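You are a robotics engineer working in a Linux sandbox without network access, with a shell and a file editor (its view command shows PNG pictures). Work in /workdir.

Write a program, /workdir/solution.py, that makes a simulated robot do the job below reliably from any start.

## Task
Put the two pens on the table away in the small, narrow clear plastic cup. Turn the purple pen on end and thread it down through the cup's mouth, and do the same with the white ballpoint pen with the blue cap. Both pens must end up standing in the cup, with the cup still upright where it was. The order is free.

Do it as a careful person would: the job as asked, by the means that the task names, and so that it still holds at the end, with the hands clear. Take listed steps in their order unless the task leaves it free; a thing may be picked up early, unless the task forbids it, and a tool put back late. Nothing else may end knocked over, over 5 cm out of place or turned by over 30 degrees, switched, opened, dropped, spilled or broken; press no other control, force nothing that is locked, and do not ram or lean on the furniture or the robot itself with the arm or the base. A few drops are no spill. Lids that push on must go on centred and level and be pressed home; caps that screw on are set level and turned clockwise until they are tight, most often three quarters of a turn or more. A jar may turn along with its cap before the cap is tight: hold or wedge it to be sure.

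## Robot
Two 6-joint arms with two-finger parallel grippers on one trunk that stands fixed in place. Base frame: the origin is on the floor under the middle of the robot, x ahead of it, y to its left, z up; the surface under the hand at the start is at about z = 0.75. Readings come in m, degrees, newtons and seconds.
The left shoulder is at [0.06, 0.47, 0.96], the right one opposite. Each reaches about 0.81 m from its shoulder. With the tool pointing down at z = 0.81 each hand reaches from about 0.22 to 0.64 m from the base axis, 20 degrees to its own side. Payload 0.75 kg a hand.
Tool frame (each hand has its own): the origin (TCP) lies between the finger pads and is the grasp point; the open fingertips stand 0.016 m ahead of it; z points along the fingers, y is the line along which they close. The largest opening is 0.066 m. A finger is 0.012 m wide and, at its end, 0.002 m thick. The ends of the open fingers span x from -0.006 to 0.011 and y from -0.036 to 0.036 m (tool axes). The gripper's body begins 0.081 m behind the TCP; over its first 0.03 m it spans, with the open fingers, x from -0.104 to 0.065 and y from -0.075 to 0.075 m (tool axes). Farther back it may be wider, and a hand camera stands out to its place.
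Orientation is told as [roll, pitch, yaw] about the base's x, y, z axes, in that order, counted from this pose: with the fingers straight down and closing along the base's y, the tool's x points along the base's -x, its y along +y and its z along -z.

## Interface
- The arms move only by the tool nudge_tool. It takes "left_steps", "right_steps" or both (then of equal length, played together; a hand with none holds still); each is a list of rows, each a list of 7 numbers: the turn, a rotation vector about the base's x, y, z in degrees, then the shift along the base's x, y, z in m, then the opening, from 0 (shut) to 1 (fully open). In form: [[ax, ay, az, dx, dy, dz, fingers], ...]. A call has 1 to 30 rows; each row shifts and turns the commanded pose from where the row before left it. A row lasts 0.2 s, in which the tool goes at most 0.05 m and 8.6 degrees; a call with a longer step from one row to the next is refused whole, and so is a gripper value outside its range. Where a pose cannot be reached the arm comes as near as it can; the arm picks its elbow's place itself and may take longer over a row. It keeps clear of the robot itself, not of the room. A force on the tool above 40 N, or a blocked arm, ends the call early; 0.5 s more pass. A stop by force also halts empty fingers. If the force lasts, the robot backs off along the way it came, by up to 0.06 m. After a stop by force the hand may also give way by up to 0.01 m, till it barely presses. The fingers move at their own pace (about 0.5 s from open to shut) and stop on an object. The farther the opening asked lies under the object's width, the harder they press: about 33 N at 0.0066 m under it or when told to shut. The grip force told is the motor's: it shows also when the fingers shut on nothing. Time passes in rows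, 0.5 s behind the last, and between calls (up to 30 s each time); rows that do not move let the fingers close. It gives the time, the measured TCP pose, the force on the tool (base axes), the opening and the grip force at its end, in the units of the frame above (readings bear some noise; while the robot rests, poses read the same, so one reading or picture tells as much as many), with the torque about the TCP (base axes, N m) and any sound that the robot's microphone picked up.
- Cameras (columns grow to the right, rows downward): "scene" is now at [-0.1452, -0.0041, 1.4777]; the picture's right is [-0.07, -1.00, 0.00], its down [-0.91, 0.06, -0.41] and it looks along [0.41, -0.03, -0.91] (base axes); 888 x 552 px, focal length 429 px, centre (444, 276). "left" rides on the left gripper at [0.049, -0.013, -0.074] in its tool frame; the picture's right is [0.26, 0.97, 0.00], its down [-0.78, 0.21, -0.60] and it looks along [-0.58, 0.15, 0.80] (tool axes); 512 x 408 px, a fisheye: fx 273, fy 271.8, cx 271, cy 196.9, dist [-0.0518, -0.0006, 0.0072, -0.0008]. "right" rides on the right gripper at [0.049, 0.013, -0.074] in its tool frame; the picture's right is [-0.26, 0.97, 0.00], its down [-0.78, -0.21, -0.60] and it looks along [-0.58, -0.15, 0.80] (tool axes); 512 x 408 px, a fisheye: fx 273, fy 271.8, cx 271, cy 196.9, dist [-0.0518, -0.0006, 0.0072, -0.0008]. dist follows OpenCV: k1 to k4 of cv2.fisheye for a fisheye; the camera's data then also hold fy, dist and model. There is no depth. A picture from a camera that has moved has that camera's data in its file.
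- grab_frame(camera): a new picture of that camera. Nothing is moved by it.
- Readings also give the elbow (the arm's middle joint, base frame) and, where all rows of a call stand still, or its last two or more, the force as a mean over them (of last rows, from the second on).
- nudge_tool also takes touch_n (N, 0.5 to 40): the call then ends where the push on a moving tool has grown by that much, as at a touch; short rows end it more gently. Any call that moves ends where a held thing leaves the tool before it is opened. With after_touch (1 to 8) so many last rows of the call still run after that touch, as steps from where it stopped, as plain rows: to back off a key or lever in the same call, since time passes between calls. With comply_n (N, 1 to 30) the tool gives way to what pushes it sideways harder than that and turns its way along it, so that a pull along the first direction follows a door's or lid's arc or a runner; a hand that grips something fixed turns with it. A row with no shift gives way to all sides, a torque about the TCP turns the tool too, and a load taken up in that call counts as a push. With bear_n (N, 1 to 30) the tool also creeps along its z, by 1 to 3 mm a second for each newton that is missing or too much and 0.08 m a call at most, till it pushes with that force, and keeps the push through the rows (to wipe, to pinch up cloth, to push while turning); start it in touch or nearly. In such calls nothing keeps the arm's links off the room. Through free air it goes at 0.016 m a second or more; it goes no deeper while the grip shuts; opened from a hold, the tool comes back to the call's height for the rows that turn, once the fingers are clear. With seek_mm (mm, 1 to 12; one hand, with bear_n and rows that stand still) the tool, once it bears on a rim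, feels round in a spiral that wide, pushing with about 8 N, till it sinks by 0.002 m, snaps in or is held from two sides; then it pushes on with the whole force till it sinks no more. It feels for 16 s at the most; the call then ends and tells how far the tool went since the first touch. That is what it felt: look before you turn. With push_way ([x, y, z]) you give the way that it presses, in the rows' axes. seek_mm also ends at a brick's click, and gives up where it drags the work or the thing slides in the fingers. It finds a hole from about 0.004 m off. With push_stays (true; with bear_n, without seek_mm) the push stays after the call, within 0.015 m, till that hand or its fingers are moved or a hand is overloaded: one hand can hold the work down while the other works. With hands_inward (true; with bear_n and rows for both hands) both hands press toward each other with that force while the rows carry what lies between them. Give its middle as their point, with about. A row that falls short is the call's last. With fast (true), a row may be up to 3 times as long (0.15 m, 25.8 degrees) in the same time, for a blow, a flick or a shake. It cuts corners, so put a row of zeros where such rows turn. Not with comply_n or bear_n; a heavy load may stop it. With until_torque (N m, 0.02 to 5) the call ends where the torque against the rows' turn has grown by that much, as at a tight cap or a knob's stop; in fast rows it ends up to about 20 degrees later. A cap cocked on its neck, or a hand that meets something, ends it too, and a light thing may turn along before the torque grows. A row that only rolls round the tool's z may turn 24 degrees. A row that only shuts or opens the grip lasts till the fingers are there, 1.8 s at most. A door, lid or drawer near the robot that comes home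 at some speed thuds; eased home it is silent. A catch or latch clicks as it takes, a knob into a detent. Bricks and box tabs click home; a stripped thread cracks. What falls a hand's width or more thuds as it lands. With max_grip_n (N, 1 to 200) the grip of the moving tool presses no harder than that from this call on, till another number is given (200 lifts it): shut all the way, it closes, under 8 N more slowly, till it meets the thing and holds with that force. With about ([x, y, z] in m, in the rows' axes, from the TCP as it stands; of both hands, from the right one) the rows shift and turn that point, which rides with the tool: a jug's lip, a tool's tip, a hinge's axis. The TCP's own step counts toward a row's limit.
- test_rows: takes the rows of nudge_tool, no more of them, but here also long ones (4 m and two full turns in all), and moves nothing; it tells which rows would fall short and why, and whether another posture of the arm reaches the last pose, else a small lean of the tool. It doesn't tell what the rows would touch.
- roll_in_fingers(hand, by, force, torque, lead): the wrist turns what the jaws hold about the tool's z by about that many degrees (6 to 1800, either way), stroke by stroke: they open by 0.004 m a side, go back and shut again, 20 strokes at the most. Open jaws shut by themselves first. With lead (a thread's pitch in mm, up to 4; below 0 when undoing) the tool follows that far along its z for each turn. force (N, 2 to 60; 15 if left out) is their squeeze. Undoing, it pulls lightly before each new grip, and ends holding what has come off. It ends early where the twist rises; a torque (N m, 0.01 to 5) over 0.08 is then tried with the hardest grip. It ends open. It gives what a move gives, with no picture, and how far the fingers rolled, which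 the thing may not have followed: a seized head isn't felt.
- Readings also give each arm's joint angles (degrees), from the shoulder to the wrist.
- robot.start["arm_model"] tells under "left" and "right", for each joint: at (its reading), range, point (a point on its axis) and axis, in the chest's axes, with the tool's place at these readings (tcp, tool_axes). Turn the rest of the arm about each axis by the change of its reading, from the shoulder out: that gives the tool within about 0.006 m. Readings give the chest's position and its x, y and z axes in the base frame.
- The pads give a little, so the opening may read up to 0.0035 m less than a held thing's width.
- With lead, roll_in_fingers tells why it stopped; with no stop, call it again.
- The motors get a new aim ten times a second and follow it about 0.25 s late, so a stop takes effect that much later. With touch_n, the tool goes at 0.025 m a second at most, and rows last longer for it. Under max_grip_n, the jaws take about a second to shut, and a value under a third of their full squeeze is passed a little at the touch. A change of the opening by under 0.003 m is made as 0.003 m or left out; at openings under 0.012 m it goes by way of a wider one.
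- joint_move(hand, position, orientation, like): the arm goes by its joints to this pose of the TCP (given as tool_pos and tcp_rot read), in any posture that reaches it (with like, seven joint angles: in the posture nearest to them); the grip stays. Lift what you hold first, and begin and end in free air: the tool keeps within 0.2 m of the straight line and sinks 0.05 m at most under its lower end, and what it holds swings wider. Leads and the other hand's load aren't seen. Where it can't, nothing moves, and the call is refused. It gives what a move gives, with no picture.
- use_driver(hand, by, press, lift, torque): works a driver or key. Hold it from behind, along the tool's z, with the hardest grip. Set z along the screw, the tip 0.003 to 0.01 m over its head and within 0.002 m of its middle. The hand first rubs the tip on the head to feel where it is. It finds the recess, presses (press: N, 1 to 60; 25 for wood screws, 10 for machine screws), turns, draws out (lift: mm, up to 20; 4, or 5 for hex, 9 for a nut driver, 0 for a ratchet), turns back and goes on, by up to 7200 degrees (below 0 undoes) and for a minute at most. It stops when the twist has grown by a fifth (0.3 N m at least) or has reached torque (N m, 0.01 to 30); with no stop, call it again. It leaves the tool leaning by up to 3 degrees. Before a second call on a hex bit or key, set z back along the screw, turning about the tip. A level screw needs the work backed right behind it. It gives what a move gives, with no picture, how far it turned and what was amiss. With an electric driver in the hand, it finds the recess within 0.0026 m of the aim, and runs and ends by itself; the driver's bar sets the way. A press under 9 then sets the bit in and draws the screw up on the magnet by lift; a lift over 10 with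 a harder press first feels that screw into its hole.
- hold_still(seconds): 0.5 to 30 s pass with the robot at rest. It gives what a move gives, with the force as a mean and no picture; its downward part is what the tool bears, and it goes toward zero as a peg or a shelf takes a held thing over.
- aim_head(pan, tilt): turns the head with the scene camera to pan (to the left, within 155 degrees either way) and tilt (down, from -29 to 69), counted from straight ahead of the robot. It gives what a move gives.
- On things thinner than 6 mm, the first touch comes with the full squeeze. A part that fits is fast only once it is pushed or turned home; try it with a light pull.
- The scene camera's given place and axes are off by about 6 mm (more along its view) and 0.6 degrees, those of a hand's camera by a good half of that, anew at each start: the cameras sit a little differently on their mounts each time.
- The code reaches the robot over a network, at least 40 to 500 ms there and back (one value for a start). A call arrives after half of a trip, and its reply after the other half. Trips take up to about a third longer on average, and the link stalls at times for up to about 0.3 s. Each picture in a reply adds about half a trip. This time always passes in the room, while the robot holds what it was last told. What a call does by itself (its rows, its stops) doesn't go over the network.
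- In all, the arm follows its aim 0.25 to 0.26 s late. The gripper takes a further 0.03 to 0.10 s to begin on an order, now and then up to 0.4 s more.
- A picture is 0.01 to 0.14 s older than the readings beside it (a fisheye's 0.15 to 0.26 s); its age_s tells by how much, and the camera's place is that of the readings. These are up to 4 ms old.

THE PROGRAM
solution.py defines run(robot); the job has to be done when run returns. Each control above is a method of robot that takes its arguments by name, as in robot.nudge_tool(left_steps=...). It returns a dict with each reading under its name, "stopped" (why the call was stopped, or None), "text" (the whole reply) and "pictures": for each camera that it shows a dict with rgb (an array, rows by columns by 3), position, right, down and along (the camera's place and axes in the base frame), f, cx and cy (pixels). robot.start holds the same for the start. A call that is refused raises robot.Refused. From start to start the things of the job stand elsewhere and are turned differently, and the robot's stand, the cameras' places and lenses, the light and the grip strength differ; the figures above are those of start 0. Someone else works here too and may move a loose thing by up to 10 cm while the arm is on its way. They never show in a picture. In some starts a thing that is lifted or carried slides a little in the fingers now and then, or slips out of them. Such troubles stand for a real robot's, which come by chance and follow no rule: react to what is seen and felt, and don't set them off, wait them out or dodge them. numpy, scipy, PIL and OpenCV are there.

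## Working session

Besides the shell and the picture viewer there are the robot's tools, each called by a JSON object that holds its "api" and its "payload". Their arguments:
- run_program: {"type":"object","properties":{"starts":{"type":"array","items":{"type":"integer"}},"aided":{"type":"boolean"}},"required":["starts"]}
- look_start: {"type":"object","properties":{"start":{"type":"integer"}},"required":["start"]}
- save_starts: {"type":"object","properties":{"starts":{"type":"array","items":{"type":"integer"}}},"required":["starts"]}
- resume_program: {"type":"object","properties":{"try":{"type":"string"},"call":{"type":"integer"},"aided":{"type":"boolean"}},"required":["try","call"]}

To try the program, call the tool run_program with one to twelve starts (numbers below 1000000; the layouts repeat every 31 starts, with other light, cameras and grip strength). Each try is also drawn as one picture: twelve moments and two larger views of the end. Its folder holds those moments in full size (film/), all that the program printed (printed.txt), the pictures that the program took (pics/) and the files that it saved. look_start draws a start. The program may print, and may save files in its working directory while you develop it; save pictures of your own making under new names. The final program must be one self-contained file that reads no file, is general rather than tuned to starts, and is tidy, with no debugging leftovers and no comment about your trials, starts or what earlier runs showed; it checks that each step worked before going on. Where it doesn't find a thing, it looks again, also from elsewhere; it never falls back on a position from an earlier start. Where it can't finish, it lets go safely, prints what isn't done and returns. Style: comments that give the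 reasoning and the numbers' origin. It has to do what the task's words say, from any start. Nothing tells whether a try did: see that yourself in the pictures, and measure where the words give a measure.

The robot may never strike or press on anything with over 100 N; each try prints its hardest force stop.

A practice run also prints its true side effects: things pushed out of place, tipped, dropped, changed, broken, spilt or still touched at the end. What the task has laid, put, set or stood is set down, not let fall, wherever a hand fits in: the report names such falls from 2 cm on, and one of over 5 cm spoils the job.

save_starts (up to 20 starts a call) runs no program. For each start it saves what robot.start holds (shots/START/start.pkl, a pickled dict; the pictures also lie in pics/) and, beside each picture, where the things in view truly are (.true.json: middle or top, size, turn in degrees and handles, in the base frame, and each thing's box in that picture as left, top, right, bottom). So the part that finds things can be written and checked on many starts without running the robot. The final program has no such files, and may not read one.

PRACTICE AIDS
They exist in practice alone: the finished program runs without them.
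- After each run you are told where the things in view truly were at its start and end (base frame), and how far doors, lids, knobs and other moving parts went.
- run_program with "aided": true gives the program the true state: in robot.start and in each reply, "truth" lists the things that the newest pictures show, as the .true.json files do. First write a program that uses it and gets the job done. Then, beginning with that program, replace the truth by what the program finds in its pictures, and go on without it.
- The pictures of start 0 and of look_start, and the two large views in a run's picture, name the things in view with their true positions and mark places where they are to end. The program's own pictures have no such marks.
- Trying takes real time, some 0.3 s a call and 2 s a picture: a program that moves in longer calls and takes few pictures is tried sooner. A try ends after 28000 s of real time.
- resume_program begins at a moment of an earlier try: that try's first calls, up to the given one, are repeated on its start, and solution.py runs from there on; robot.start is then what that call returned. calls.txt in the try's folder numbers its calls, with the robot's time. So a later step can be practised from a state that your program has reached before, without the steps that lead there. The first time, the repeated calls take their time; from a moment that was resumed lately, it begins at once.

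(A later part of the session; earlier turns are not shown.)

{"api": "run_program", "payload": {"starts": [124,125,126,127,129,134,136,138,139,143,145,151], "aided": false}}

```text
start 124: the program ran to its end; ended at 201 s after 120 calls; force stops 0; side effects: none; picture: runs/016_start124/film.png
truly, at the start (base frame, m): gel pen middle [0.432, 0.001, 0.757], turned 5.0 degrees; water measure middle [0.347, 0.021, 0.788], turned 2.0 degrees; ballpoint pen middle [0.37, 0.139, 0.755], turned -110.0 degrees; PAID stamp middle [0.32, 0.3, 0.789], turned -90.0 degrees; ink pad middle [0.49, 0.29, 0.758], turned -90.0 degrees; water bill envelope middle [0.37, 0.43, 0.752], turned 96.0 degrees; calculator TOTAL key middle [0.593, 0.297, 0.768], slid to -0.0 (shut 0.0, open 0.002); calculator TIMES key middle [0.593, 0.329, 0.768], slid to -0.0 (shut 0.0, open 0.002); calculator 00 key middle [0.593, 0.361, 0.768], slid to -0.0 (shut 0.0, open 0.002); calculator PLUS key middle [0.62, 0.297, 0.768], slid to -0.0 (shut 0.0, open 0.002); stapler arm middle [0.63, 0.131, 0.791], turned to -0.0 degrees (shut 0.0, open 9.0); calculator 3 key middle [0.62, 0.329, 0.768], slid to -0.0 (shut 0.0, open 0.002); calculator 0 key middle [0.593, 0.393, 0.768], slid to -0.0 (shut 0.0, open 0.002); calculator 2 key middle [0.62, 0.361, 0.768], slid to -0.0 (shut 0.0, open 0.002); calculator MINUS key middle [0.647, 0.297, 0.768], slid to -0.0 (shut 0.0, open 0.002); stapler middle [0.63, 0.13, 0.766], turned 90.0 degrees
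truly, at the end (base frame, m): gel pen middle [0.347, 0.016, 0.826], turned -179.0 degrees; water measure middle [0.347, 0.021, 0.788], turned 2.0 degrees; ballpoint pen middle [0.348, 0.028, 0.826], turned 1.0 degrees; water bill envelope middle [0.37, 0.43, 0.752], turned 96.0 degrees; junk mail envelope middle [0.38, 0.57, 0.76], turned 94.0 degrees; junk mail envelope middle [0.38, 0.57, 0.756], turned 91.0 degrees; junk mail envelope middle [0.38, 0.57, 0.752], turned 88.0 degrees; PAID stamp middle [0.32, 0.3, 0.789], turned -90.0 degrees; ink pad middle [0.49, 0.29, 0.758], turned -90.0 degrees; junk mail envelope middle [0.38, 0.7, 0.76], turned 94.0 degrees; orange middle [0.553, -0.325, 0.788]; junk mail envelope middle [0.38, 0.7, 0.756], turned 91.0 degrees; junk mail envelope middle [0.38, 0.7, 0.752], turned 88.0 degrees; calculator 0 key middle [0.593, 0.393, 0.768], slid to -0.0 (shut 0.0, open 0.002); calculator 00 key middle [0.593, 0.361, 0.768], slid to -0.0 (shut 0.0, open 0.002); calculator TIMES key middle [0.593, 0.329, 0.768], slid to -0.0 (shut 0.0, open 0.002)
truly, parts that move: calculator TOTAL key slides from 0 (shut) to 2 (open) mm: -0 at the start, -0 to -0 on the way, -0 at the end; calculator TIMES key slides from 0 (shut) to 2 (open) mm: -0 at the start, -0 to -0 on the way, -0 at the end; calculator 00 key slides from 0 (shut) to 2 (open) mm: -0 at the start, -0 to -0 on the way, -0 at the end; calculator PLUS key slides from 0 (shut) to 2 (open) mm: -0 at the start, -0 to -0 on the way, -0 at the end; stapler arm turns from 0 (shut) to 9 (open) degrees: -0 at the start, -0 to -0 on the way, -0 at the end; calculator 3 key slides from 0 (shut) to 2 (open) mm: -0 at the start, -0 to -0 on the way, -0 at the end; calculator 0 key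 slides from 0 (shut) to 2 (open) mm: -0 at the start, -0 to -0 on the way, -0 at the end; calculator 2 key slides from 0 (shut) to 2 (open) mm: -0 at the start, -0 to -0 on the way, -0 at the end
120 The purple pen stands in the cup.
120 The white pen stands in the cup.

start 125: the program ran to its end; ended at 242 s after 121 calls; force stops 0; side effects: none; picture: runs/016_start125/film.png
truly, at the start (base frame, m): gel pen middle [0.331, -0.114, 0.757], turned 80.0 degrees; water measure middle [0.523, 0.035, 0.788], turned -129.0 degrees; ballpoint pen middle [0.454, 0.113, 0.755], turned -90.0 degrees; PAID stamp middle [0.32, 0.25, 0.789], turned -90.0 degrees; apple middle [0.6, -0.303, 0.788], turned 90.0 degrees; ink pad middle [0.49, 0.24, 0.758], turned -90.0 degrees; orange middle [0.553, -0.375, 0.788]; fruit bowl middle [0.6, -0.35, 0.786], turned 90.0 degrees; water bill envelope middle [0.37, 0.38, 0.752], turned 96.0 degrees; apple middle [0.641, -0.373, 0.788], turned -170.0 degrees; calculator TOTAL key middle [0.593, 0.247, 0.768], slid to -0.0 (shut 0.0, open 0.002); stapler arm middle [0.63, 0.082, 0.791], turned to -0.0 degrees (shut 0.0, open 9.0); calculator TIMES key middle [0.593, 0.279, 0.768], slid to -0.0 (shut 0.0, open 0.002); calculator PLUS key middle [0.62, 0.247, 0.768], slid to -0.0 (shut 0.0, open 0.002); stapler middle [0.63, 0.08, 0.766], turned 90.0 degrees; calculator 00 key middle [0.593, 0.311, 0.768], slid to -0.0 (shut 0.0, open 0.002)
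truly, at the end (base frame, m): gel pen middle [0.525, 0.032, 0.826], turned 163.0 degrees; water measure middle [0.523, 0.035, 0.788], turned -129.0 degrees; ballpoint pen middle [0.521, 0.044, 0.826], turned 14.0 degrees; junk mail envelope middle [0.38, 0.52, 0.76], turned 94.0 degrees; junk mail envelope middle [0.38, 0.52, 0.756], turned 91.0 degrees; junk mail envelope middle [0.38, 0.52, 0.752], turned 88.0 degrees; water bill envelope middle [0.37, 0.38, 0.752], turned 96.0 degrees; junk mail envelope middle [0.38, 0.65, 0.76], turned 94.0 degrees; junk mail envelope middle [0.38, 0.65, 0.756], turned 91.0 degrees; junk mail envelope middle [0.38, 0.65, 0.752], turned 88.0 degrees; PAID stamp middle [0.32, 0.25, 0.789], turned -90.0 degrees; orange middle [0.553, -0.375, 0.788]; ink pad middle [0.49, 0.24, 0.758], turned -90.0 degrees; calculator 0 key middle [0.593, 0.343, 0.768], slid to -0.0 (shut 0.0, open 0.002); fruit bowl middle [0.6, -0.35, 0.786], turned 90.0 degrees; apple middle [0.6, -0.303, 0.788], turned 90.0 degrees
truly, parts that move: calculator TOTAL key slides from 0 (shut) to 2 (open) mm: -0 at the start, -0 to -0 on the way, -0 at the end; stapler arm turns from 0 (shut) to 9 (open) degrees: -0 at the start, -0 to -0 on the way, -0 at the end; calculator TIMES key slides from 0 (shut) to 2 (open) mm: -0 at the start, -0 to -0 on the way, -0 at the end; calculator PLUS key slides from 0 (shut) to 2 (open) mm: -0 at the start, -0 to -0 on the way, -0 at the end; calculator 00 key slides from 0 (shut) to 2 (open) mm: -0 at the start, -0 to -0 on the way, -0 at the end; calculator 0 key slides from 0 (shut) to 2 (open) mm: -0 at the start, -0 to -0 on the way, -0 at the end; calculator 3 key slides from 0 (shut) to 2 (open) mm: -0 at the start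, -0 to -0 on the way, -0 at the end; calculator MINUS key slides from 0 (shut) to 2 (open) mm: -0 at the start, -0 to -0 on the way, -0 at the end
121 The purple pen stands in the cup.
121 The white pen stands in the cup.

start 126: the program ran to its end; ended at 110 s after 63 calls; force stops 0; side effects: none; picture: runs/016_start126/film.png
truly, at the start (base frame, m): gel pen middle [0.446, -0.136, 0.757], turned 123.0 degrees; water measure middle [0.364, -0.009, 0.788], turned 138.0 degrees; ballpoint pen middle [0.42, 0.094, 0.755], turned -81.0 degrees; PAID stamp middle [0.37, 0.25, 0.789], turned -90.0 degrees; ink pad middle [0.54, 0.24, 0.758], turned -90.0 degrees; orange middle [0.603, -0.375, 0.788]; apple middle [0.65, -0.303, 0.788], turned 90.0 degrees; water bill envelope middle [0.42, 0.38, 0.752], turned 96.0 degrees; fruit bowl middle [0.65, -0.35, 0.786], turned 90.0 degrees; stapler arm middle [0.68, 0.082, 0.791], turned to -0.0 degrees (shut 0.0, open 9.0); calculator TOTAL key middle [0.643, 0.247, 0.768], slid to -0.0 (shut 0.0, open 0.002); stapler middle [0.68, 0.08, 0.766], turned 90.0 degrees; calculator TIMES key middle [0.643, 0.279, 0.768], slid to -0.0 (shut 0.0, open 0.002); apple middle [0.691, -0.373, 0.788], turned -170.0 degrees; calculator PLUS key middle [0.67, 0.247, 0.768], slid to -0.0 (shut 0.0, open 0.002); calculator 00 key middle [0.643, 0.311, 0.768], slid to -0.0 (shut 0.0, open 0.002)
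truly, at the end (base frame, m): gel pen middle [0.446, -0.136, 0.757], turned 123.0 degrees; water measure middle [0.364, -0.009, 0.788], turned 138.0 degrees; ballpoint pen middle [0.366, -0.017, 0.826], turned 167.0 degrees; junk mail envelope middle [0.43, 0.52, 0.76], turned 94.0 degrees; junk mail envelope middle [0.43, 0.52, 0.756], turned 91.0 degrees; junk mail envelope middle [0.43, 0.52, 0.752], turned 88.0 degrees; water bill envelope middle [0.42, 0.38, 0.752], turned 96.0 degrees; PAID stamp middle [0.37, 0.25, 0.789], turned -90.0 degrees; junk mail envelope middle [0.43, 0.65, 0.76], turned 94.0 degrees; junk mail envelope middle [0.43, 0.65, 0.756], turned 91.0 degrees; junk mail envelope middle [0.43, 0.65, 0.752], turned 88.0 degrees; orange middle [0.603, -0.375, 0.788]; ink pad middle [0.54, 0.24, 0.758], turned -90.0 degrees; calculator 0 key middle [0.643, 0.343, 0.768], slid to -0.0 (shut 0.0, open 0.002); fruit bowl middle [0.65, -0.35, 0.786], turned 90.0 degrees; apple middle [0.65, -0.303, 0.788], turned 90.0 degrees
truly, parts that move: stapler arm turns from 0 (shut) to 9 (open) degrees: -0 at the start, -0 to -0 on the way, -0 at the end; calculator TOTAL key slides from 0 (shut) to 2 (open) mm: -0 at the start, -0 to -0 on the way, -0 at the end; calculator TIMES key slides from 0 (shut) to 2 (open) mm: -0 at the start, -0 to -0 on the way, -0 at the end; calculator PLUS key slides from 0 (shut) to 2 (open) mm: -0 at the start, -0 to -0 on the way, -0 at the end; calculator 00 key slides from 0 (shut) to 2 (open) mm: -0 at the start, -0 to -0 on the way, -0 at the end; calculator 0 key slides from 0 (shut) to 2 (open) mm: -0 at the start, -0 to -0 on the way, -0 at the end; calculator 3 key slides from 0 (shut) to 2 (open) mm: -0 at the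 start, -0 to -0 on the way, -0 at the end; calculator MINUS key slides from 0 (shut) to 2 (open) mm: -0 at the start, -0 to -0 on the way, -0 at the end
61 Starting this step anew: no pen is seen where a hand can take it
62 Starting this step anew: no pen is seen where a hand can take it
63 Starting this step anew: no pen is seen where a hand can take it
63 Not done: the purple pen is not seen in the cup.
63 The white pen stands in the cup.

start 127: the program ran to its end; ended at 193 s after 115 calls; force stops 0; side effects: none; picture: runs/016_start127/film.png
truly, at the start (base frame, m): gel pen middle [0.397, -0.237, 0.757], turned 134.0 degrees; water measure middle [0.503, -0.042, 0.788], turned 169.0 degrees; ballpoint pen middle [0.452, 0.141, 0.755], turned 118.0 degrees; PAID stamp middle [0.37, 0.3, 0.789], turned -90.0 degrees; ink pad middle [0.54, 0.29, 0.758], turned -90.0 degrees; water bill envelope middle [0.42, 0.43, 0.752], turned 96.0 degrees; orange middle [0.603, -0.325, 0.788]; stapler arm middle [0.68, 0.131, 0.791], turned to -0.0 degrees (shut 0.0, open 9.0); apple middle [0.65, -0.253, 0.788], turned 90.0 degrees
truly, at the end (base frame, m): gel pen middle [0.504, -0.046, 0.826], turned 168.0 degrees; water measure middle [0.503, -0.042, 0.788], turned 169.0 degrees; ballpoint pen middle [0.503, -0.033, 0.826], turned 11.0 degrees; water bill envelope middle [0.42, 0.43, 0.752], turned 96.0 degrees; junk mail envelope middle [0.43, 0.57, 0.76], turned 94.0 degrees; junk mail envelope middle [0.43, 0.57, 0.756], turned 91.0 degrees; PAID stamp middle [0.37, 0.3, 0.789], turned -90.0 degrees; junk mail envelope middle [0.43, 0.57, 0.752], turned 88.0 degrees; junk mail envelope middle [0.43, 0.7, 0.76], turned 94.0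 degrees; junk mail envelope middle [0.43, 0.7, 0.756], turned 91.0 degrees; junk mail envelope middle [0.43, 0.7, 0.752], turned 88.0 degrees; ink pad middle [0.54, 0.29, 0.758], turned -90.0 degrees; orange middle [0.603, -0.325, 0.788]; calculator 0 key middle [0.643, 0.393, 0.768], slid to -0.0 (shut 0.0, open 0.002); calculator 00 key middle [0.643, 0.361, 0.768], slid to -0.0 (shut 0.0, open 0.002); calculator TIMES key middle [0.643, 0.329, 0.768], slid to -0.0 (shut 0.0, open 0.002)
truly, parts that move: stapler arm turns from 0 (shut) to 9 (open) degrees: -0 at the start, -0 to -0 on the way, -0 at the end; calculator 0 key slides from 0 (shut) to 2 (open) mm: -0 at the start, -0 to -0 on the way, -0 at the end; calculator 00 key slides from 0 (shut) to 2 (open) mm: -0 at the start, -0 to -0 on the way, -0 at the end; calculator TIMES key slides from 0 (shut) to 2 (open) mm: -0 at the start, -0 to -0 on the way, -0 at the end; calculator 1 key slides from 0 (shut) to 2 (open) mm: -0 at the start, -0 to -0 on the way, -0 at the end; calculator TOTAL key slides from 0 (shut) to 2 (open) mm: -0 at the start, -0 to -0 on the way, -0 at the end; calculator PLUS key slides from 0 (shut) to 2 (open) mm: -0 at the start, -0 to -0 on the way, -0 at the end; calculator 3 key slides from 0 (shut) to 2 (open) mm: -0 at the start, -0 to -0 on the way, -0 at the end
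115 The purple pen stands in the cup.
115 The white pen stands in the cup.

start 129: the program ran to its end; ended at 196 s after 115 calls; force stops 0; side effects: none; picture: runs/016_start129/film.png
truly, at the start (base frame, m): gel pen middle [0.475, -0.003, 0.757], turned 153.0 degrees; water measure middle [0.569, 0.004, 0.788], turned -7.0 degrees; ballpoint pen middle [0.404, 0.211, 0.755], turned -98.0 degrees; PAID stamp middle [0.32, 0.35, 0.789], turned -90.0 degrees; ink pad middle [0.49, 0.34, 0.758], turned -90.0 degrees
truly, at the end (base frame, m): gel pen middle [0.574, -0.003, 0.826], turned -35.0 degrees; water measure middle [0.568, 0.004, 0.788], turned -7.0 degrees; ballpoint pen middle [0.555, -0.004, 0.824], turned 19.0 degrees; water bill envelope middle [0.37, 0.48, 0.752], turned 96.0 degrees; PAID stamp middle [0.32, 0.35, 0.789], turned -90.0 degrees; junk mail envelope middle [0.38, 0.62, 0.76], turned 94.0 degrees; junk mail envelope middle [0.38, 0.62, 0.756], turned 91.0 degrees; junk mail envelope middle [0.38, 0.62, 0.752], turned 88.0 degrees; ink pad middle [0.49, 0.34, 0.758], turned -90.0 degrees; calculator 0 key middle [0.593, 0.443, 0.768], slid to -0.0 (shut 0.0, open 0.002); calculator 00 key middle [0.593, 0.411, 0.768], slid to -0.0 (shut 0.0, open 0.002); calculator TIMES key middle [0.593, 0.379, 0.768], slid to -0.0 (shut 0.0, open 0.002); orange middle [0.553, -0.275, 0.788]; calculator TOTAL key middle [0.593, 0.347, 0.768], slid to -0.0 (shut 0.0, open 0.002); calculator 1 key middle [0.62, 0.443, 0.768], slid to -0.0 (shut 0.0, open 0.002); junk mail envelope middle [0.38, 0.75, 0.76], turned 94.0 degrees
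truly, parts that move: calculator 0 key slides from 0 (shut) to 2 (open) mm: -0 at the start, -0 to -0 on the way, -0 at the end; calculator 00 key slides from 0 (shut) to 2 (open) mm: -0 at the start, -0 to -0 on the way, -0 at the end; calculator TIMES key slides from 0 (shut) to 2 (open) mm: -0 at the start, -0 to -0 on the way, -0 at the end; calculator TOTAL key slides from 0 (shut) to 2 (open) mm: -0 at the start, -0 to -0 on the way, -0 at the end; calculator 1 key slides from 0 (shut) to 2 (open) mm: -0 at the start, -0 to -0 on the way, -0 at the end; calculator 2 key slides from 0 (shut) to 2 (open) mm: -0 at the start, -0 to -0 on the way, -0 at the end; stapler arm turns from 0 (shut) to 9 (open) degrees: -0 at the start, -0 to -0 on the way, -0 at the end; calculator PLUS key slides from 0 (shut) to 2 (open) mm: -0 at the start, -0 to -0 on the way, -0 at the end
115 The purple pen stands in the cup.
115 The white pen stands in the cup.

start 134: the program ran to its end; ended at 249 s after 127 calls; force stops 0; side effects: none; picture: runs/016_start134/film.png
truly, at the start (base frame, m): gel pen middle [0.495, -0.08, 0.757], turned 70.0 degrees; water measure middle [0.487, 0.016, 0.788], turned 146.0 degrees; ballpoint pen middle [0.473, 0.133, 0.755], turned -108.0 degrees; PAID stamp middle [0.37, 0.3, 0.789], turned -90.0 degrees; ink pad middle [0.54, 0.29, 0.758], turned -90.0 degrees; orange middle [0.603, -0.325, 0.788]; apple middle [0.65, -0.253, 0.788], turned 90.0 degrees
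truly, at the end (base frame, m): gel pen middle [0.488, 0.014, 0.826], turned -15.0 degrees; water measure middle [0.487, 0.016, 0.788], turned 146.0 degrees; ballpoint pen middle [0.489, 0.028, 0.826], turned 44.0 degrees; water bill envelope middle [0.42, 0.43, 0.752], turned 96.0 degrees; junk mail envelope middle [0.43, 0.57, 0.76], turned 94.0 degrees; junk mail envelope middle [0.43, 0.57, 0.756], turned 91.0 degrees; junk mail envelope middle [0.43, 0.57, 0.752], turned 88.0 degrees; PAID stamp middle [0.37, 0.3, 0.789], turned -90.0 degrees; junk mail envelope middle [0.43, 0.7, 0.76], turned 94.0 degrees; junk mail envelope middle [0.43, 0.7, 0.756], turned 91.0 degrees; junk mail envelope middle [0.43, 0.7, 0.752], turned 88.0 degrees; ink pad middle [0.54, 0.29, 0.758], turned -90.0 degrees; orange middle [0.603, -0.325, 0.788]; calculator 0 key middle [0.643, 0.393, 0.768], slid to -0.0 (shut 0.0, open 0.002); calculator 00 key middle [0.643, 0.361, 0.768], slid to -0.0 (shut 0.0, open 0.002); calculator TIMES key middle [0.643, 0.329, 0.768], slid to -0.0 (shut 0.0, open 0.002)
truly, parts that move: calculator 0 key slides from 0 (shut) to 2 (open) mm: -0 at the start, -0 to -0 on the way, -0 at the end; calculator 00 key slides from 0 (shut) to 2 (open) mm: -0 at the start, -0 to -0 on the way, -0 at the end; calculator TIMES key slides from 0 (shut) to 2 (open) mm: -0 at the start, -0 to -0 on the way, -0 at the end; calculator 1 key slides from 0 (shut) to 2 (open) mm: -0 at the start, -0 to -0 on the way, -0 at the end; stapler arm turns from 0 (shut) to 9 (open) degrees: -0 at the start, -0 to -0 on the way, -0 at the end; calculator TOTAL key slides from 0 (shut) to 2 (open) mm: -0 at the start, -0 to -0 on the way, -0 at the end; calculator PLUS key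 slides from 0 (shut) to 2 (open) mm: -0 at the start, -0 to -0 on the way, -0 at the end; calculator 3 key slides from 0 (shut) to 2 (open) mm: -0 at the start, -0 to -0 on the way, -0 at the end
127 The purple pen stands in the cup.
127 The white pen stands in the cup.

start 136: the program ran to its end; ended at 184 s after 124 calls; force stops 0; side effects: none; picture: runs/016_start136/film.png
truly, at the start (base frame, m): gel pen middle [0.499, -0.14, 0.757], turned -98.0 degrees; water measure middle [0.451, 0.111, 0.788], turned 73.0 degrees; ballpoint pen middle [0.474, 0.176, 0.755], turned 90.0 degrees; PAID stamp middle [0.32, 0.3, 0.789], turned -90.0 degrees; apple middle [0.6, -0.253, 0.788], turned 90.0 degrees; orange middle [0.553, -0.325, 0.788]; fruit bowl middle [0.6, -0.3, 0.786], turned 90.0 degrees; ink pad middle [0.49, 0.29, 0.758], turned -90.0 degrees; stapler arm middle [0.63, 0.131, 0.791], turned to -0.0 degrees (shut 0.0, open 9.0); stapler middle [0.63, 0.13, 0.766], turned 90.0 degrees; apple middle [0.641, -0.324, 0.788], turned -170.0 degrees; water bill envelope middle [0.37, 0.43, 0.752], turned 96.0 degrees
truly, at the end (base frame, m): gel pen middle [0.452, 0.106, 0.826], turned -160.0 degrees; water measure middle [0.451, 0.111, 0.788], turned 73.0 degrees; ballpoint pen middle [0.452, 0.12, 0.826], turned -25.0 degrees; water bill envelope middle [0.37, 0.43, 0.752], turned 96.0 degrees; junk mail envelope middle [0.38, 0.57, 0.76], turned 94.0 degrees; junk mail envelope middle [0.38, 0.57, 0.756], turned 91.0 degrees; junk mail envelope middle [0.38, 0.57, 0.752], turned 88.0 degrees; PAID stamp middle [0.32, 0.3, 0.789], turned -90.0 degrees; junk mail envelope middle [0.38, 0.7, 0.76], turned 94.0 degrees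; ink pad middle [0.49, 0.29, 0.758], turned -90.0 degrees; junk mail envelope middle [0.38, 0.7, 0.756], turned 91.0 degrees; junk mail envelope middle [0.38, 0.7, 0.752], turned 88.0 degrees; orange middle [0.553, -0.325, 0.788]; calculator 0 key middle [0.593, 0.393, 0.768], slid to -0.0 (shut 0.0, open 0.002); calculator 00 key middle [0.593, 0.361, 0.768], slid to -0.0 (shut 0.0, open 0.002); calculator TIMES key middle [0.593, 0.329, 0.768], slid to -0.0 (shut 0.0, open 0.002)
truly, parts that move: stapler arm turns from 0 (shut) to 9 (open) degrees: -0 at the start, -0 to -0 on the way, -0 at the end; calculator 0 key slides from 0 (shut) to 2 (open) mm: -0 at the start, -0 to -0 on the way, -0 at the end; calculator 00 key slides from 0 (shut) to 2 (open) mm: -0 at the start, -0 to -0 on the way, -0 at the end; calculator TIMES key slides from 0 (shut) to 2 (open) mm: -0 at the start, -0 to -0 on the way, -0 at the end; calculator TOTAL key slides from 0 (shut) to 2 (open) mm: -0 at the start, -0 to -0 on the way, -0 at the end; calculator PLUS key slides from 0 (shut) to 2 (open) mm: -0 at the start, -0 to -0 on the way, -0 at the end; calculator MINUS key slides from 0 (shut) to 2 (open) mm: -0 at the start, -0 to -0 on the way, -0 at the end; calculator 3 key slides from 0 (shut) to 2 (open) mm: -0 at the start, -0 to -0 on the way, -0 at the end
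124 The purple pen stands in the cup.
124 The white pen stands in the cup.

start 138: the program ran to its end; ended at 264 s after 135 calls; force stops 0; side effects: none; picture: runs/016_start138/film.png
truly, at the start (base frame, m): gel pen middle [0.318, -0.077, 0.757], turned 26.0 degrees; water measure middle [0.447, -0.078, 0.788], turned 34.0 degrees; ballpoint pen middle [0.331, 0.15, 0.755], turned 79.0 degrees; PAID stamp middle [0.32, 0.25, 0.789], turned -90.0 degrees; ink pad middle [0.49, 0.24, 0.758], turned -90.0 degrees; water bill envelope middle [0.37, 0.38, 0.752], turned 96.0 degrees; calculator TOTAL key middle [0.593, 0.247, 0.768], slid to -0.0 (shut 0.0, open 0.002); stapler arm middle [0.63, 0.081, 0.791], turned to -0.0 degrees (shut 0.0, open 9.0); calculator TIMES key middle [0.593, 0.279, 0.768], slid to -0.0 (shut 0.0, open 0.002); calculator PLUS key middle [0.62, 0.247, 0.768], slid to -0.0 (shut 0.0, open 0.002); stapler middle [0.63, 0.08, 0.766], turned 90.0 degrees; calculator 00 key middle [0.593, 0.311, 0.768], slid to -0.0 (shut 0.0, open 0.002); calculator 3 key middle [0.62, 0.279, 0.768], slid to -0.0 (shut 0.0, open 0.002); calculator 0 key middle [0.593, 0.343, 0.768], slid to -0.0 (shut 0.0, open 0.002); calculator MINUS key middle [0.647, 0.247, 0.768], slid to -0.0 (shut 0.0, open 0.002); calculator 2 key middle [0.62, 0.311, 0.768], slid to -0.0 (shut 0.0, open 0.002)
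truly, at the end (base frame, m): gel pen middle [0.447, -0.077, 0.826], turned -6.0 degrees; water measure middle [0.447, -0.077, 0.788], turned 33.0 degrees; ballpoint pen middle [0.451, -0.066, 0.826], turned -6.0 degrees; junk mail envelope middle [0.38, 0.52, 0.76], turned 94.0 degrees; junk mail envelope middle [0.38, 0.52, 0.756], turned 91.0 degrees; junk mail envelope middle [0.38, 0.52, 0.752], turned 88.0 degrees; water bill envelope middle [0.37, 0.38, 0.752], turned 96.0 degrees; junk mail envelope middle [0.38, 0.65, 0.76], turned 94.0 degrees; junk mail envelope middle [0.38, 0.65, 0.756], turned 91.0 degrees; junk mail envelope middle [0.38, 0.65, 0.752], turned 88.0 degrees; PAID stamp middle [0.32, 0.25, 0.789], turned -90.0 degrees; orange middle [0.553, -0.375, 0.788]; ink pad middle [0.49, 0.24, 0.758], turned -90.0 degrees; fruit bowl middle [0.6, -0.35, 0.786], turned 90.0 degrees; calculator 0 key middle [0.593, 0.343, 0.768], slid to -0.0 (shut 0.0, open 0.002); apple middle [0.6, -0.303, 0.788], turned 90.0 degrees
truly, parts that move: calculator TOTAL key slides from 0 (shut) to 2 (open) mm: -0 at the start, -0 to -0 on the way, -0 at the end; stapler arm turns from 0 (shut) to 9 (open) degrees: -0 at the start, -0 to -0 on the way, -0 at the end; calculator TIMES key slides from 0 (shut) to 2 (open) mm: -0 at the start, -0 to -0 on the way, -0 at the end; calculator PLUS key slides from 0 (shut) to 2 (open) mm: -0 at the start, -0 to -0 on the way, -0 at the end; calculator 00 key slides from 0 (shut) to 2 (open) mm: -0 at the start, -0 to -0 on the way, -0 at the end; calculator 3 key slides from 0 (shut) to 2 (open) mm: -0 at the start, -0 to -0 on the way, -0 at the end; calculator 0 key slides from 0 (shut) to 2 (open) mm: -0 at the start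, -0 to -0 on the way, -0 at the end; calculator MINUS key slides from 0 (shut) to 2 (open) mm: -0 at the start, -0 to -0 on the way, -0 at the end
35 Starting this step anew: the white pen is not to be seen in the hand
135 The purple pen stands in the cup.
135 The white pen stands in the cup.

start 139: the program ran to its end; ended at 275 s after 147 calls; force stops 0; side effects: none; picture: runs/016_start139/film.png
truly, at the start (base frame, m): gel pen middle [0.415, -0.146, 0.757], turned -140.0 degrees; water measure middle [0.569, -0.033, 0.788], turned 57.0 degrees; ballpoint pen middle [0.399, 0.09, 0.755], turned 84.0 degrees; orange middle [0.603, -0.325, 0.788]; apple middle [0.65, -0.253, 0.788], turned 90.0 degrees; PAID stamp middle [0.37, 0.3, 0.789], turned -90.0 degrees; fruit bowl middle [0.65, -0.3, 0.786], turned 90.0 degrees; apple middle [0.691, -0.323, 0.788], turned -170.0 degrees; ink pad middle [0.54, 0.29, 0.758], turned -90.0 degrees
truly, at the end (base frame, m): gel pen middle [0.567, -0.034, 0.826], turned 166.0 degrees; water measure middle [0.57, -0.032, 0.788], turned 57.0 degrees; ballpoint pen middle [0.577, -0.023, 0.826], turned -151.0 degrees; water bill envelope middle [0.42, 0.43, 0.752], turned 96.0 degrees; PAID stamp middle [0.37, 0.3, 0.789], turned -90.0 degrees; junk mail envelope middle [0.43, 0.57, 0.76], turned 94.0 degrees; junk mail envelope middle [0.43, 0.57, 0.756], turned 91.0 degrees; junk mail envelope middle [0.43, 0.57, 0.752], turned 88.0 degrees; junk mail envelope middle [0.43, 0.7, 0.76], turned 94.0 degrees; ink pad middle [0.54, 0.29, 0.758], turned -90.0 degrees; junk mail envelope middle [0.43, 0.7, 0.756], turned 91.0 degrees; junk mail envelope middle [0.43, 0.7, 0.752], turned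 88.0 degrees; orange middle [0.603, -0.325, 0.788]; calculator 0 key middle [0.643, 0.393, 0.768], slid to -0.0 (shut 0.0, open 0.002); calculator 00 key middle [0.643, 0.361, 0.768], slid to -0.0 (shut 0.0, open 0.002); calculator TIMES key middle [0.643, 0.329, 0.768], slid to -0.0 (shut 0.0, open 0.002)
truly, parts that move: calculator 0 key slides from 0 (shut) to 2 (open) mm: -0 at the start, -0 to -0 on the way, -0 at the end; calculator 00 key slides from 0 (shut) to 2 (open) mm: -0 at the start, -0 to -0 on the way, -0 at the end; calculator TIMES key slides from 0 (shut) to 2 (open) mm: -0 at the start, -0 to -0 on the way, -0 at the end; stapler arm turns from 0 (shut) to 9 (open) degrees: -0 at the start, -0 to -0 on the way, -0 at the end; calculator TOTAL key slides from 0 (shut) to 2 (open) mm: -0 at the start, -0 to -0 on the way, -0 at the end; calculator PLUS key slides from 0 (shut) to 2 (open) mm: -0 at the start, -0 to -0 on the way, -0 at the end; calculator 3 key slides from 0 (shut) to 2 (open) mm: -0 at the start, -0 to -0 on the way, -0 at the end; calculator MINUS key slides from 0 (shut) to 2 (open) mm: -0 at the start, -0 to -0 on the way, -0 at the end
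23 Starting this step anew: left arm: the pen has slipped out
147 The purple pen stands in the cup.
147 The white pen stands in the cup.

start 143: the program ran to its end; ended at 178 s after 115 calls; force stops 0; side effects: none; picture: runs/016_start143/film.png
truly, at the start (base frame, m): gel pen middle [0.339, -0.15, 0.757], turned 115.0 degrees; water measure middle [0.391, 0.02, 0.788], turned 106.0 degrees; ballpoint pen middle [0.34, 0.146, 0.755], turned -36.0 degrees; PAID stamp middle [0.32, 0.35, 0.789], turned -90.0 degrees; ink pad middle [0.49, 0.34, 0.758], turned -90.0 degrees; orange middle [0.553, -0.275, 0.788]; apple middle [0.6, -0.203, 0.788], turned 90.0 degrees
truly, at the end (base frame, m): gel pen middle [0.389, 0.018, 0.826], turned -178.0 degrees; water measure middle [0.392, 0.021, 0.788], turned 105.0 degrees; ballpoint pen middle [0.398, 0.031, 0.826], turned 4.0 degrees; PAID stamp middle [0.32, 0.35, 0.789], turned -90.0 degrees; water bill envelope middle [0.37, 0.48, 0.752], turned 96.0 degrees; junk mail envelope middle [0.38, 0.62, 0.76], turned 94.0 degrees; junk mail envelope middle [0.38, 0.62, 0.756], turned 91.0 degrees; junk mail envelope middle [0.38, 0.62, 0.752], turned 88.0 degrees; ink pad middle [0.49, 0.34, 0.758], turned -90.0 degrees; calculator 0 key middle [0.593, 0.443, 0.768], slid to -0.0 (shut 0.0, open 0.002); calculator 00 key middle [0.593, 0.411, 0.768], slid to -0.0 (shut 0.0, open 0.002); calculator TIMES key middle [0.593, 0.379, 0.768], slid to -0.0 (shut 0.0, open 0.002); calculator TOTAL key middle [0.593, 0.347, 0.768], slid to -0.0 (shut 0.0, open 0.002); orange middle [0.553, -0.275, 0.788]; calculator 1 key middle [0.62, 0.443, 0.768], slid to -0.0 (shut 0.0, open 0.002);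 calculator 2 key middle [0.62, 0.411, 0.768], slid to -0.0 (shut 0.0, open 0.002)
truly, parts that move: stapler arm turns from 0 (shut) to 9 (open) degrees: -0 at the start, -0 to -0 on the way, -0 at the end; calculator 0 key slides from 0 (shut) to 2 (open) mm: -0 at the start, -0 to -0 on the way, -0 at the end; calculator 00 key slides from 0 (shut) to 2 (open) mm: -0 at the start, -0 to -0 on the way, -0 at the end; calculator TIMES key slides from 0 (shut) to 2 (open) mm: -0 at the start, -0 to -0 on the way, -0 at the end; calculator TOTAL key slides from 0 (shut) to 2 (open) mm: -0 at the start, -0 to -0 on the way, -0 at the end; calculator 1 key slides from 0 (shut) to 2 (open) mm: -0 at the start, -0 to -0 on the way, -0 at the end; calculator 2 key slides from 0 (shut) to 2 (open) mm: -0 at the start, -0 to -0 on the way, -0 at the end; calculator 3 key slides from 0 (shut) to 2 (open) mm: -0 at the start, -0 to -0 on the way, -0 at the end
115 The purple pen stands in the cup.
115 The white pen stands in the cup.

start 145: the program ran to its end; ended at 181 s after 118 calls; force stops 0; side effects: none; picture: runs/016_start145/film.png
truly, at the start (base frame, m): gel pen middle [0.344, -0.147, 0.757], turned 127.0 degrees; water measure middle [0.544, 0.076, 0.788], turned -54.0 degrees; ballpoint pen middle [0.352, 0.037, 0.755], turned -6.0 degrees; PAID stamp middle [0.37, 0.3, 0.789], turned -90.0 degrees; ink pad middle [0.54, 0.29, 0.758], turned -90.0 degrees; water bill envelope middle [0.42, 0.43, 0.752], turned 96.0 degrees; stapler arm middle [0.68, 0.131, 0.791], turned to -0.0 degrees (shut 0.0, open 9.0); calculator TOTAL key middle [0.643, 0.297, 0.768], slid to -0.0 (shut 0.0, open 0.002); stapler middle [0.68, 0.13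, 0.766], turned 90.0 degrees; calculator TIMES key middle [0.643, 0.329, 0.768], slid to -0.0 (shut 0.0, open 0.002); calculator PLUS key middle [0.67, 0.297, 0.768], slid to -0.0 (shut 0.0, open 0.002)
truly, at the end (base frame, m): gel pen middle [0.54, 0.074, 0.826], turned 147.0 degrees; water measure middle [0.544, 0.076, 0.788], turned -54.0 degrees; ballpoint pen middle [0.549, 0.083, 0.826], turned 127.0 degrees; water bill envelope middle [0.42, 0.43, 0.752], turned 96.0 degrees; junk mail envelope middle [0.43, 0.57, 0.76], turned 94.0 degrees; PAID stamp middle [0.37, 0.3, 0.789], turned -90.0 degrees; junk mail envelope middle [0.43, 0.57, 0.756], turned 91.0 degrees; junk mail envelope middle [0.43, 0.57, 0.752], turned 88.0 degrees; junk mail envelope middle [0.43, 0.7, 0.76], turned 94.0 degrees; junk mail envelope middle [0.43, 0.7, 0.756], turned 91.0 degrees; junk mail envelope middle [0.43, 0.7, 0.752], turned 88.0 degrees; ink pad middle [0.54, 0.29, 0.758], turned -90.0 degrees; orange middle [0.603, -0.325, 0.788]; calculator 0 key middle [0.643, 0.393, 0.768], slid to -0.0 (shut 0.0, open 0.002); calculator 00 key middle [0.643, 0.361, 0.768], slid to -0.0 (shut 0.0, open 0.002); calculator TIMES key middle [0.643, 0.329, 0.768], slid to -0.0 (shut 0.0, open 0.002)
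truly, parts that move: stapler arm turns from 0 (shut) to 9 (open) degrees: -0 at the start, -0 to -0 on the way, -0 at the end; calculator TOTAL key slides from 0 (shut) to 2 (open) mm: -0 at the start, -0 to -0 on the way, -0 at the end; calculator TIMES key slides from 0 (shut) to 2 (open) mm: -0 at the start, -0 to -0 on the way, -0 at the end; calculator PLUS key slides from 0 (shut) to 2 (open) mm: -0 at the start, -0 to -0 on the way, -0 at the end; calculator 0 key slides from 0 (shut) to 2 (open) mm: -0 at the start, -0 to -0 on the way, -0 at the end; calculator 00 key slides from 0 (shut) to 2 (open) mm: -0 at the start, -0 to -0 on the way, -0 at the end; calculator 1 key slides from 0 (shut) to 2 (open) mm: -0 at the start, -0 to -0 on the way, -0 at the end; calculator 3 key slides from 0 (shut) to 2 (open) mm: -0 at the start, -0 to -0 on the way, -0 at the end
118 The purple pen stands in the cup.
118 The white pen stands in the cup.

start 151: the program ran to its end; ended at 234 s after 137 calls; force stops 0; side effects: none; picture: runs/016_start151/film.png
truly, at the start (base frame, m): gel pen middle [0.332, -0.24, 0.757], turned -45.0 degrees; water measure middle [0.611, 0.005, 0.788], turned -168.0 degrees; ballpoint pen middle [0.496, 0.124, 0.755], turned -83.0 degrees; PAID stamp middle [0.37, 0.25, 0.789], turned -90.0 degrees; orange middle [0.603, -0.375, 0.788]; apple middle [0.65, -0.303, 0.788], turned 90.0 degrees; fruit bowl middle [0.65, -0.35, 0.786], turned 90.0 degrees; ink pad middle [0.54, 0.24, 0.758], turned -90.0 degrees; apple middle [0.691, -0.373, 0.788], turned -170.0 degrees; water bill envelope middle [0.42, 0.38, 0.752], turned 96.0 degrees
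truly, at the end (base frame, m): gel pen middle [0.609, 0.003, 0.826], turned 0.0 degrees; water measure middle [0.611, 0.005, 0.788], turned -168.0 degrees; ballpoint pen middle [0.614, 0.016, 0.826], turned 20.0 degrees; junk mail envelope middle [0.43, 0.52, 0.76], turned 94.0 degrees; junk mail envelope middle [0.43, 0.52, 0.756], turned 91.0 degrees; junk mail envelope middle [0.43, 0.52, 0.752], turned 88.0 degrees; water bill envelope middle [0.42, 0.38, 0.752], turned 96.0 degrees; PAID stamp middle [0.37, 0.25, 0.789], turned -90.0 degrees; junk mail envelope middle [0.43, 0.65, 0.76], turned 94.0 degrees; junk mail envelope middle [0.43, 0.65, 0.756], turned 91.0 degrees; junk mail envelope middle [0.43, 0.65, 0.752], turned 88.0 degrees; orange middle [0.603, -0.375, 0.788]; ink pad middle [0.54, 0.24, 0.758], turned -90.0 degrees; calculator 0 key middle [0.643, 0.343, 0.768], slid to -0.0 (shut 0.0, open 0.002); fruit bowl middle [0.65, -0.35, 0.786], turned 90.0 degrees; apple middle [0.65, -0.303, 0.788], turned 90.0 degrees
truly, parts that move: calculator 0 key slides from 0 (shut) to 2 (open) mm: -0 at the start, -0 to -0 on the way, -0 at the end; stapler arm turns from 0 (shut) to 9 (open) degrees: -0 at the start, -0 to -0 on the way, -0 at the end; calculator TOTAL key slides from 0 (shut) to 2 (open) mm: -0 at the start, -0 to -0 on the way, -0 at the end; calculator TIMES key slides from 0 (shut) to 2 (open) mm: -0 at the start, -0 to -0 on the way, -0 at the end; calculator PLUS key slides from 0 (shut) to 2 (open) mm: -0 at the start, -0 to -0 on the way, -0 at the end; calculator 00 key slides from 0 (shut) to 2 (open) mm: -0 at the start, -0 to -0 on the way, -0 at the end; calculator 3 key slides from 0 (shut) to 2 (open) mm: -0 at the start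, -0 to -0 on the way, -0 at the end; calculator MINUS key slides from 0 (shut) to 2 (open) mm: -0 at the start, -0 to -0 on the way, -0 at the end
78 Starting this step anew: right arm: the pen has slipped out
137 The purple pen stands in the cup.
137 The white pen stands in the cup.
```

```bash
cd /workdir && wc -l src/*.py && ls runs | tail -30
```

```text
  297 src/a_base.py
  385 src/b_vision.py
  219 src/c_plan.py
  365 src/d_job.py
 1266 total
012_start115
012_start116
012_start118
012_start119
012_start120
012_start122
012_start123
012_start97
013_start120
014_start13
014_start6
014_start9
015_start13
015_start16
015_start18
015_start6
015_start8
015_start9
016_start124
016_start125
016_start126
016_start127
016_start129
016_start134
016_start136
016_start138
016_start139
016_start143
016_start145
016_start151
```

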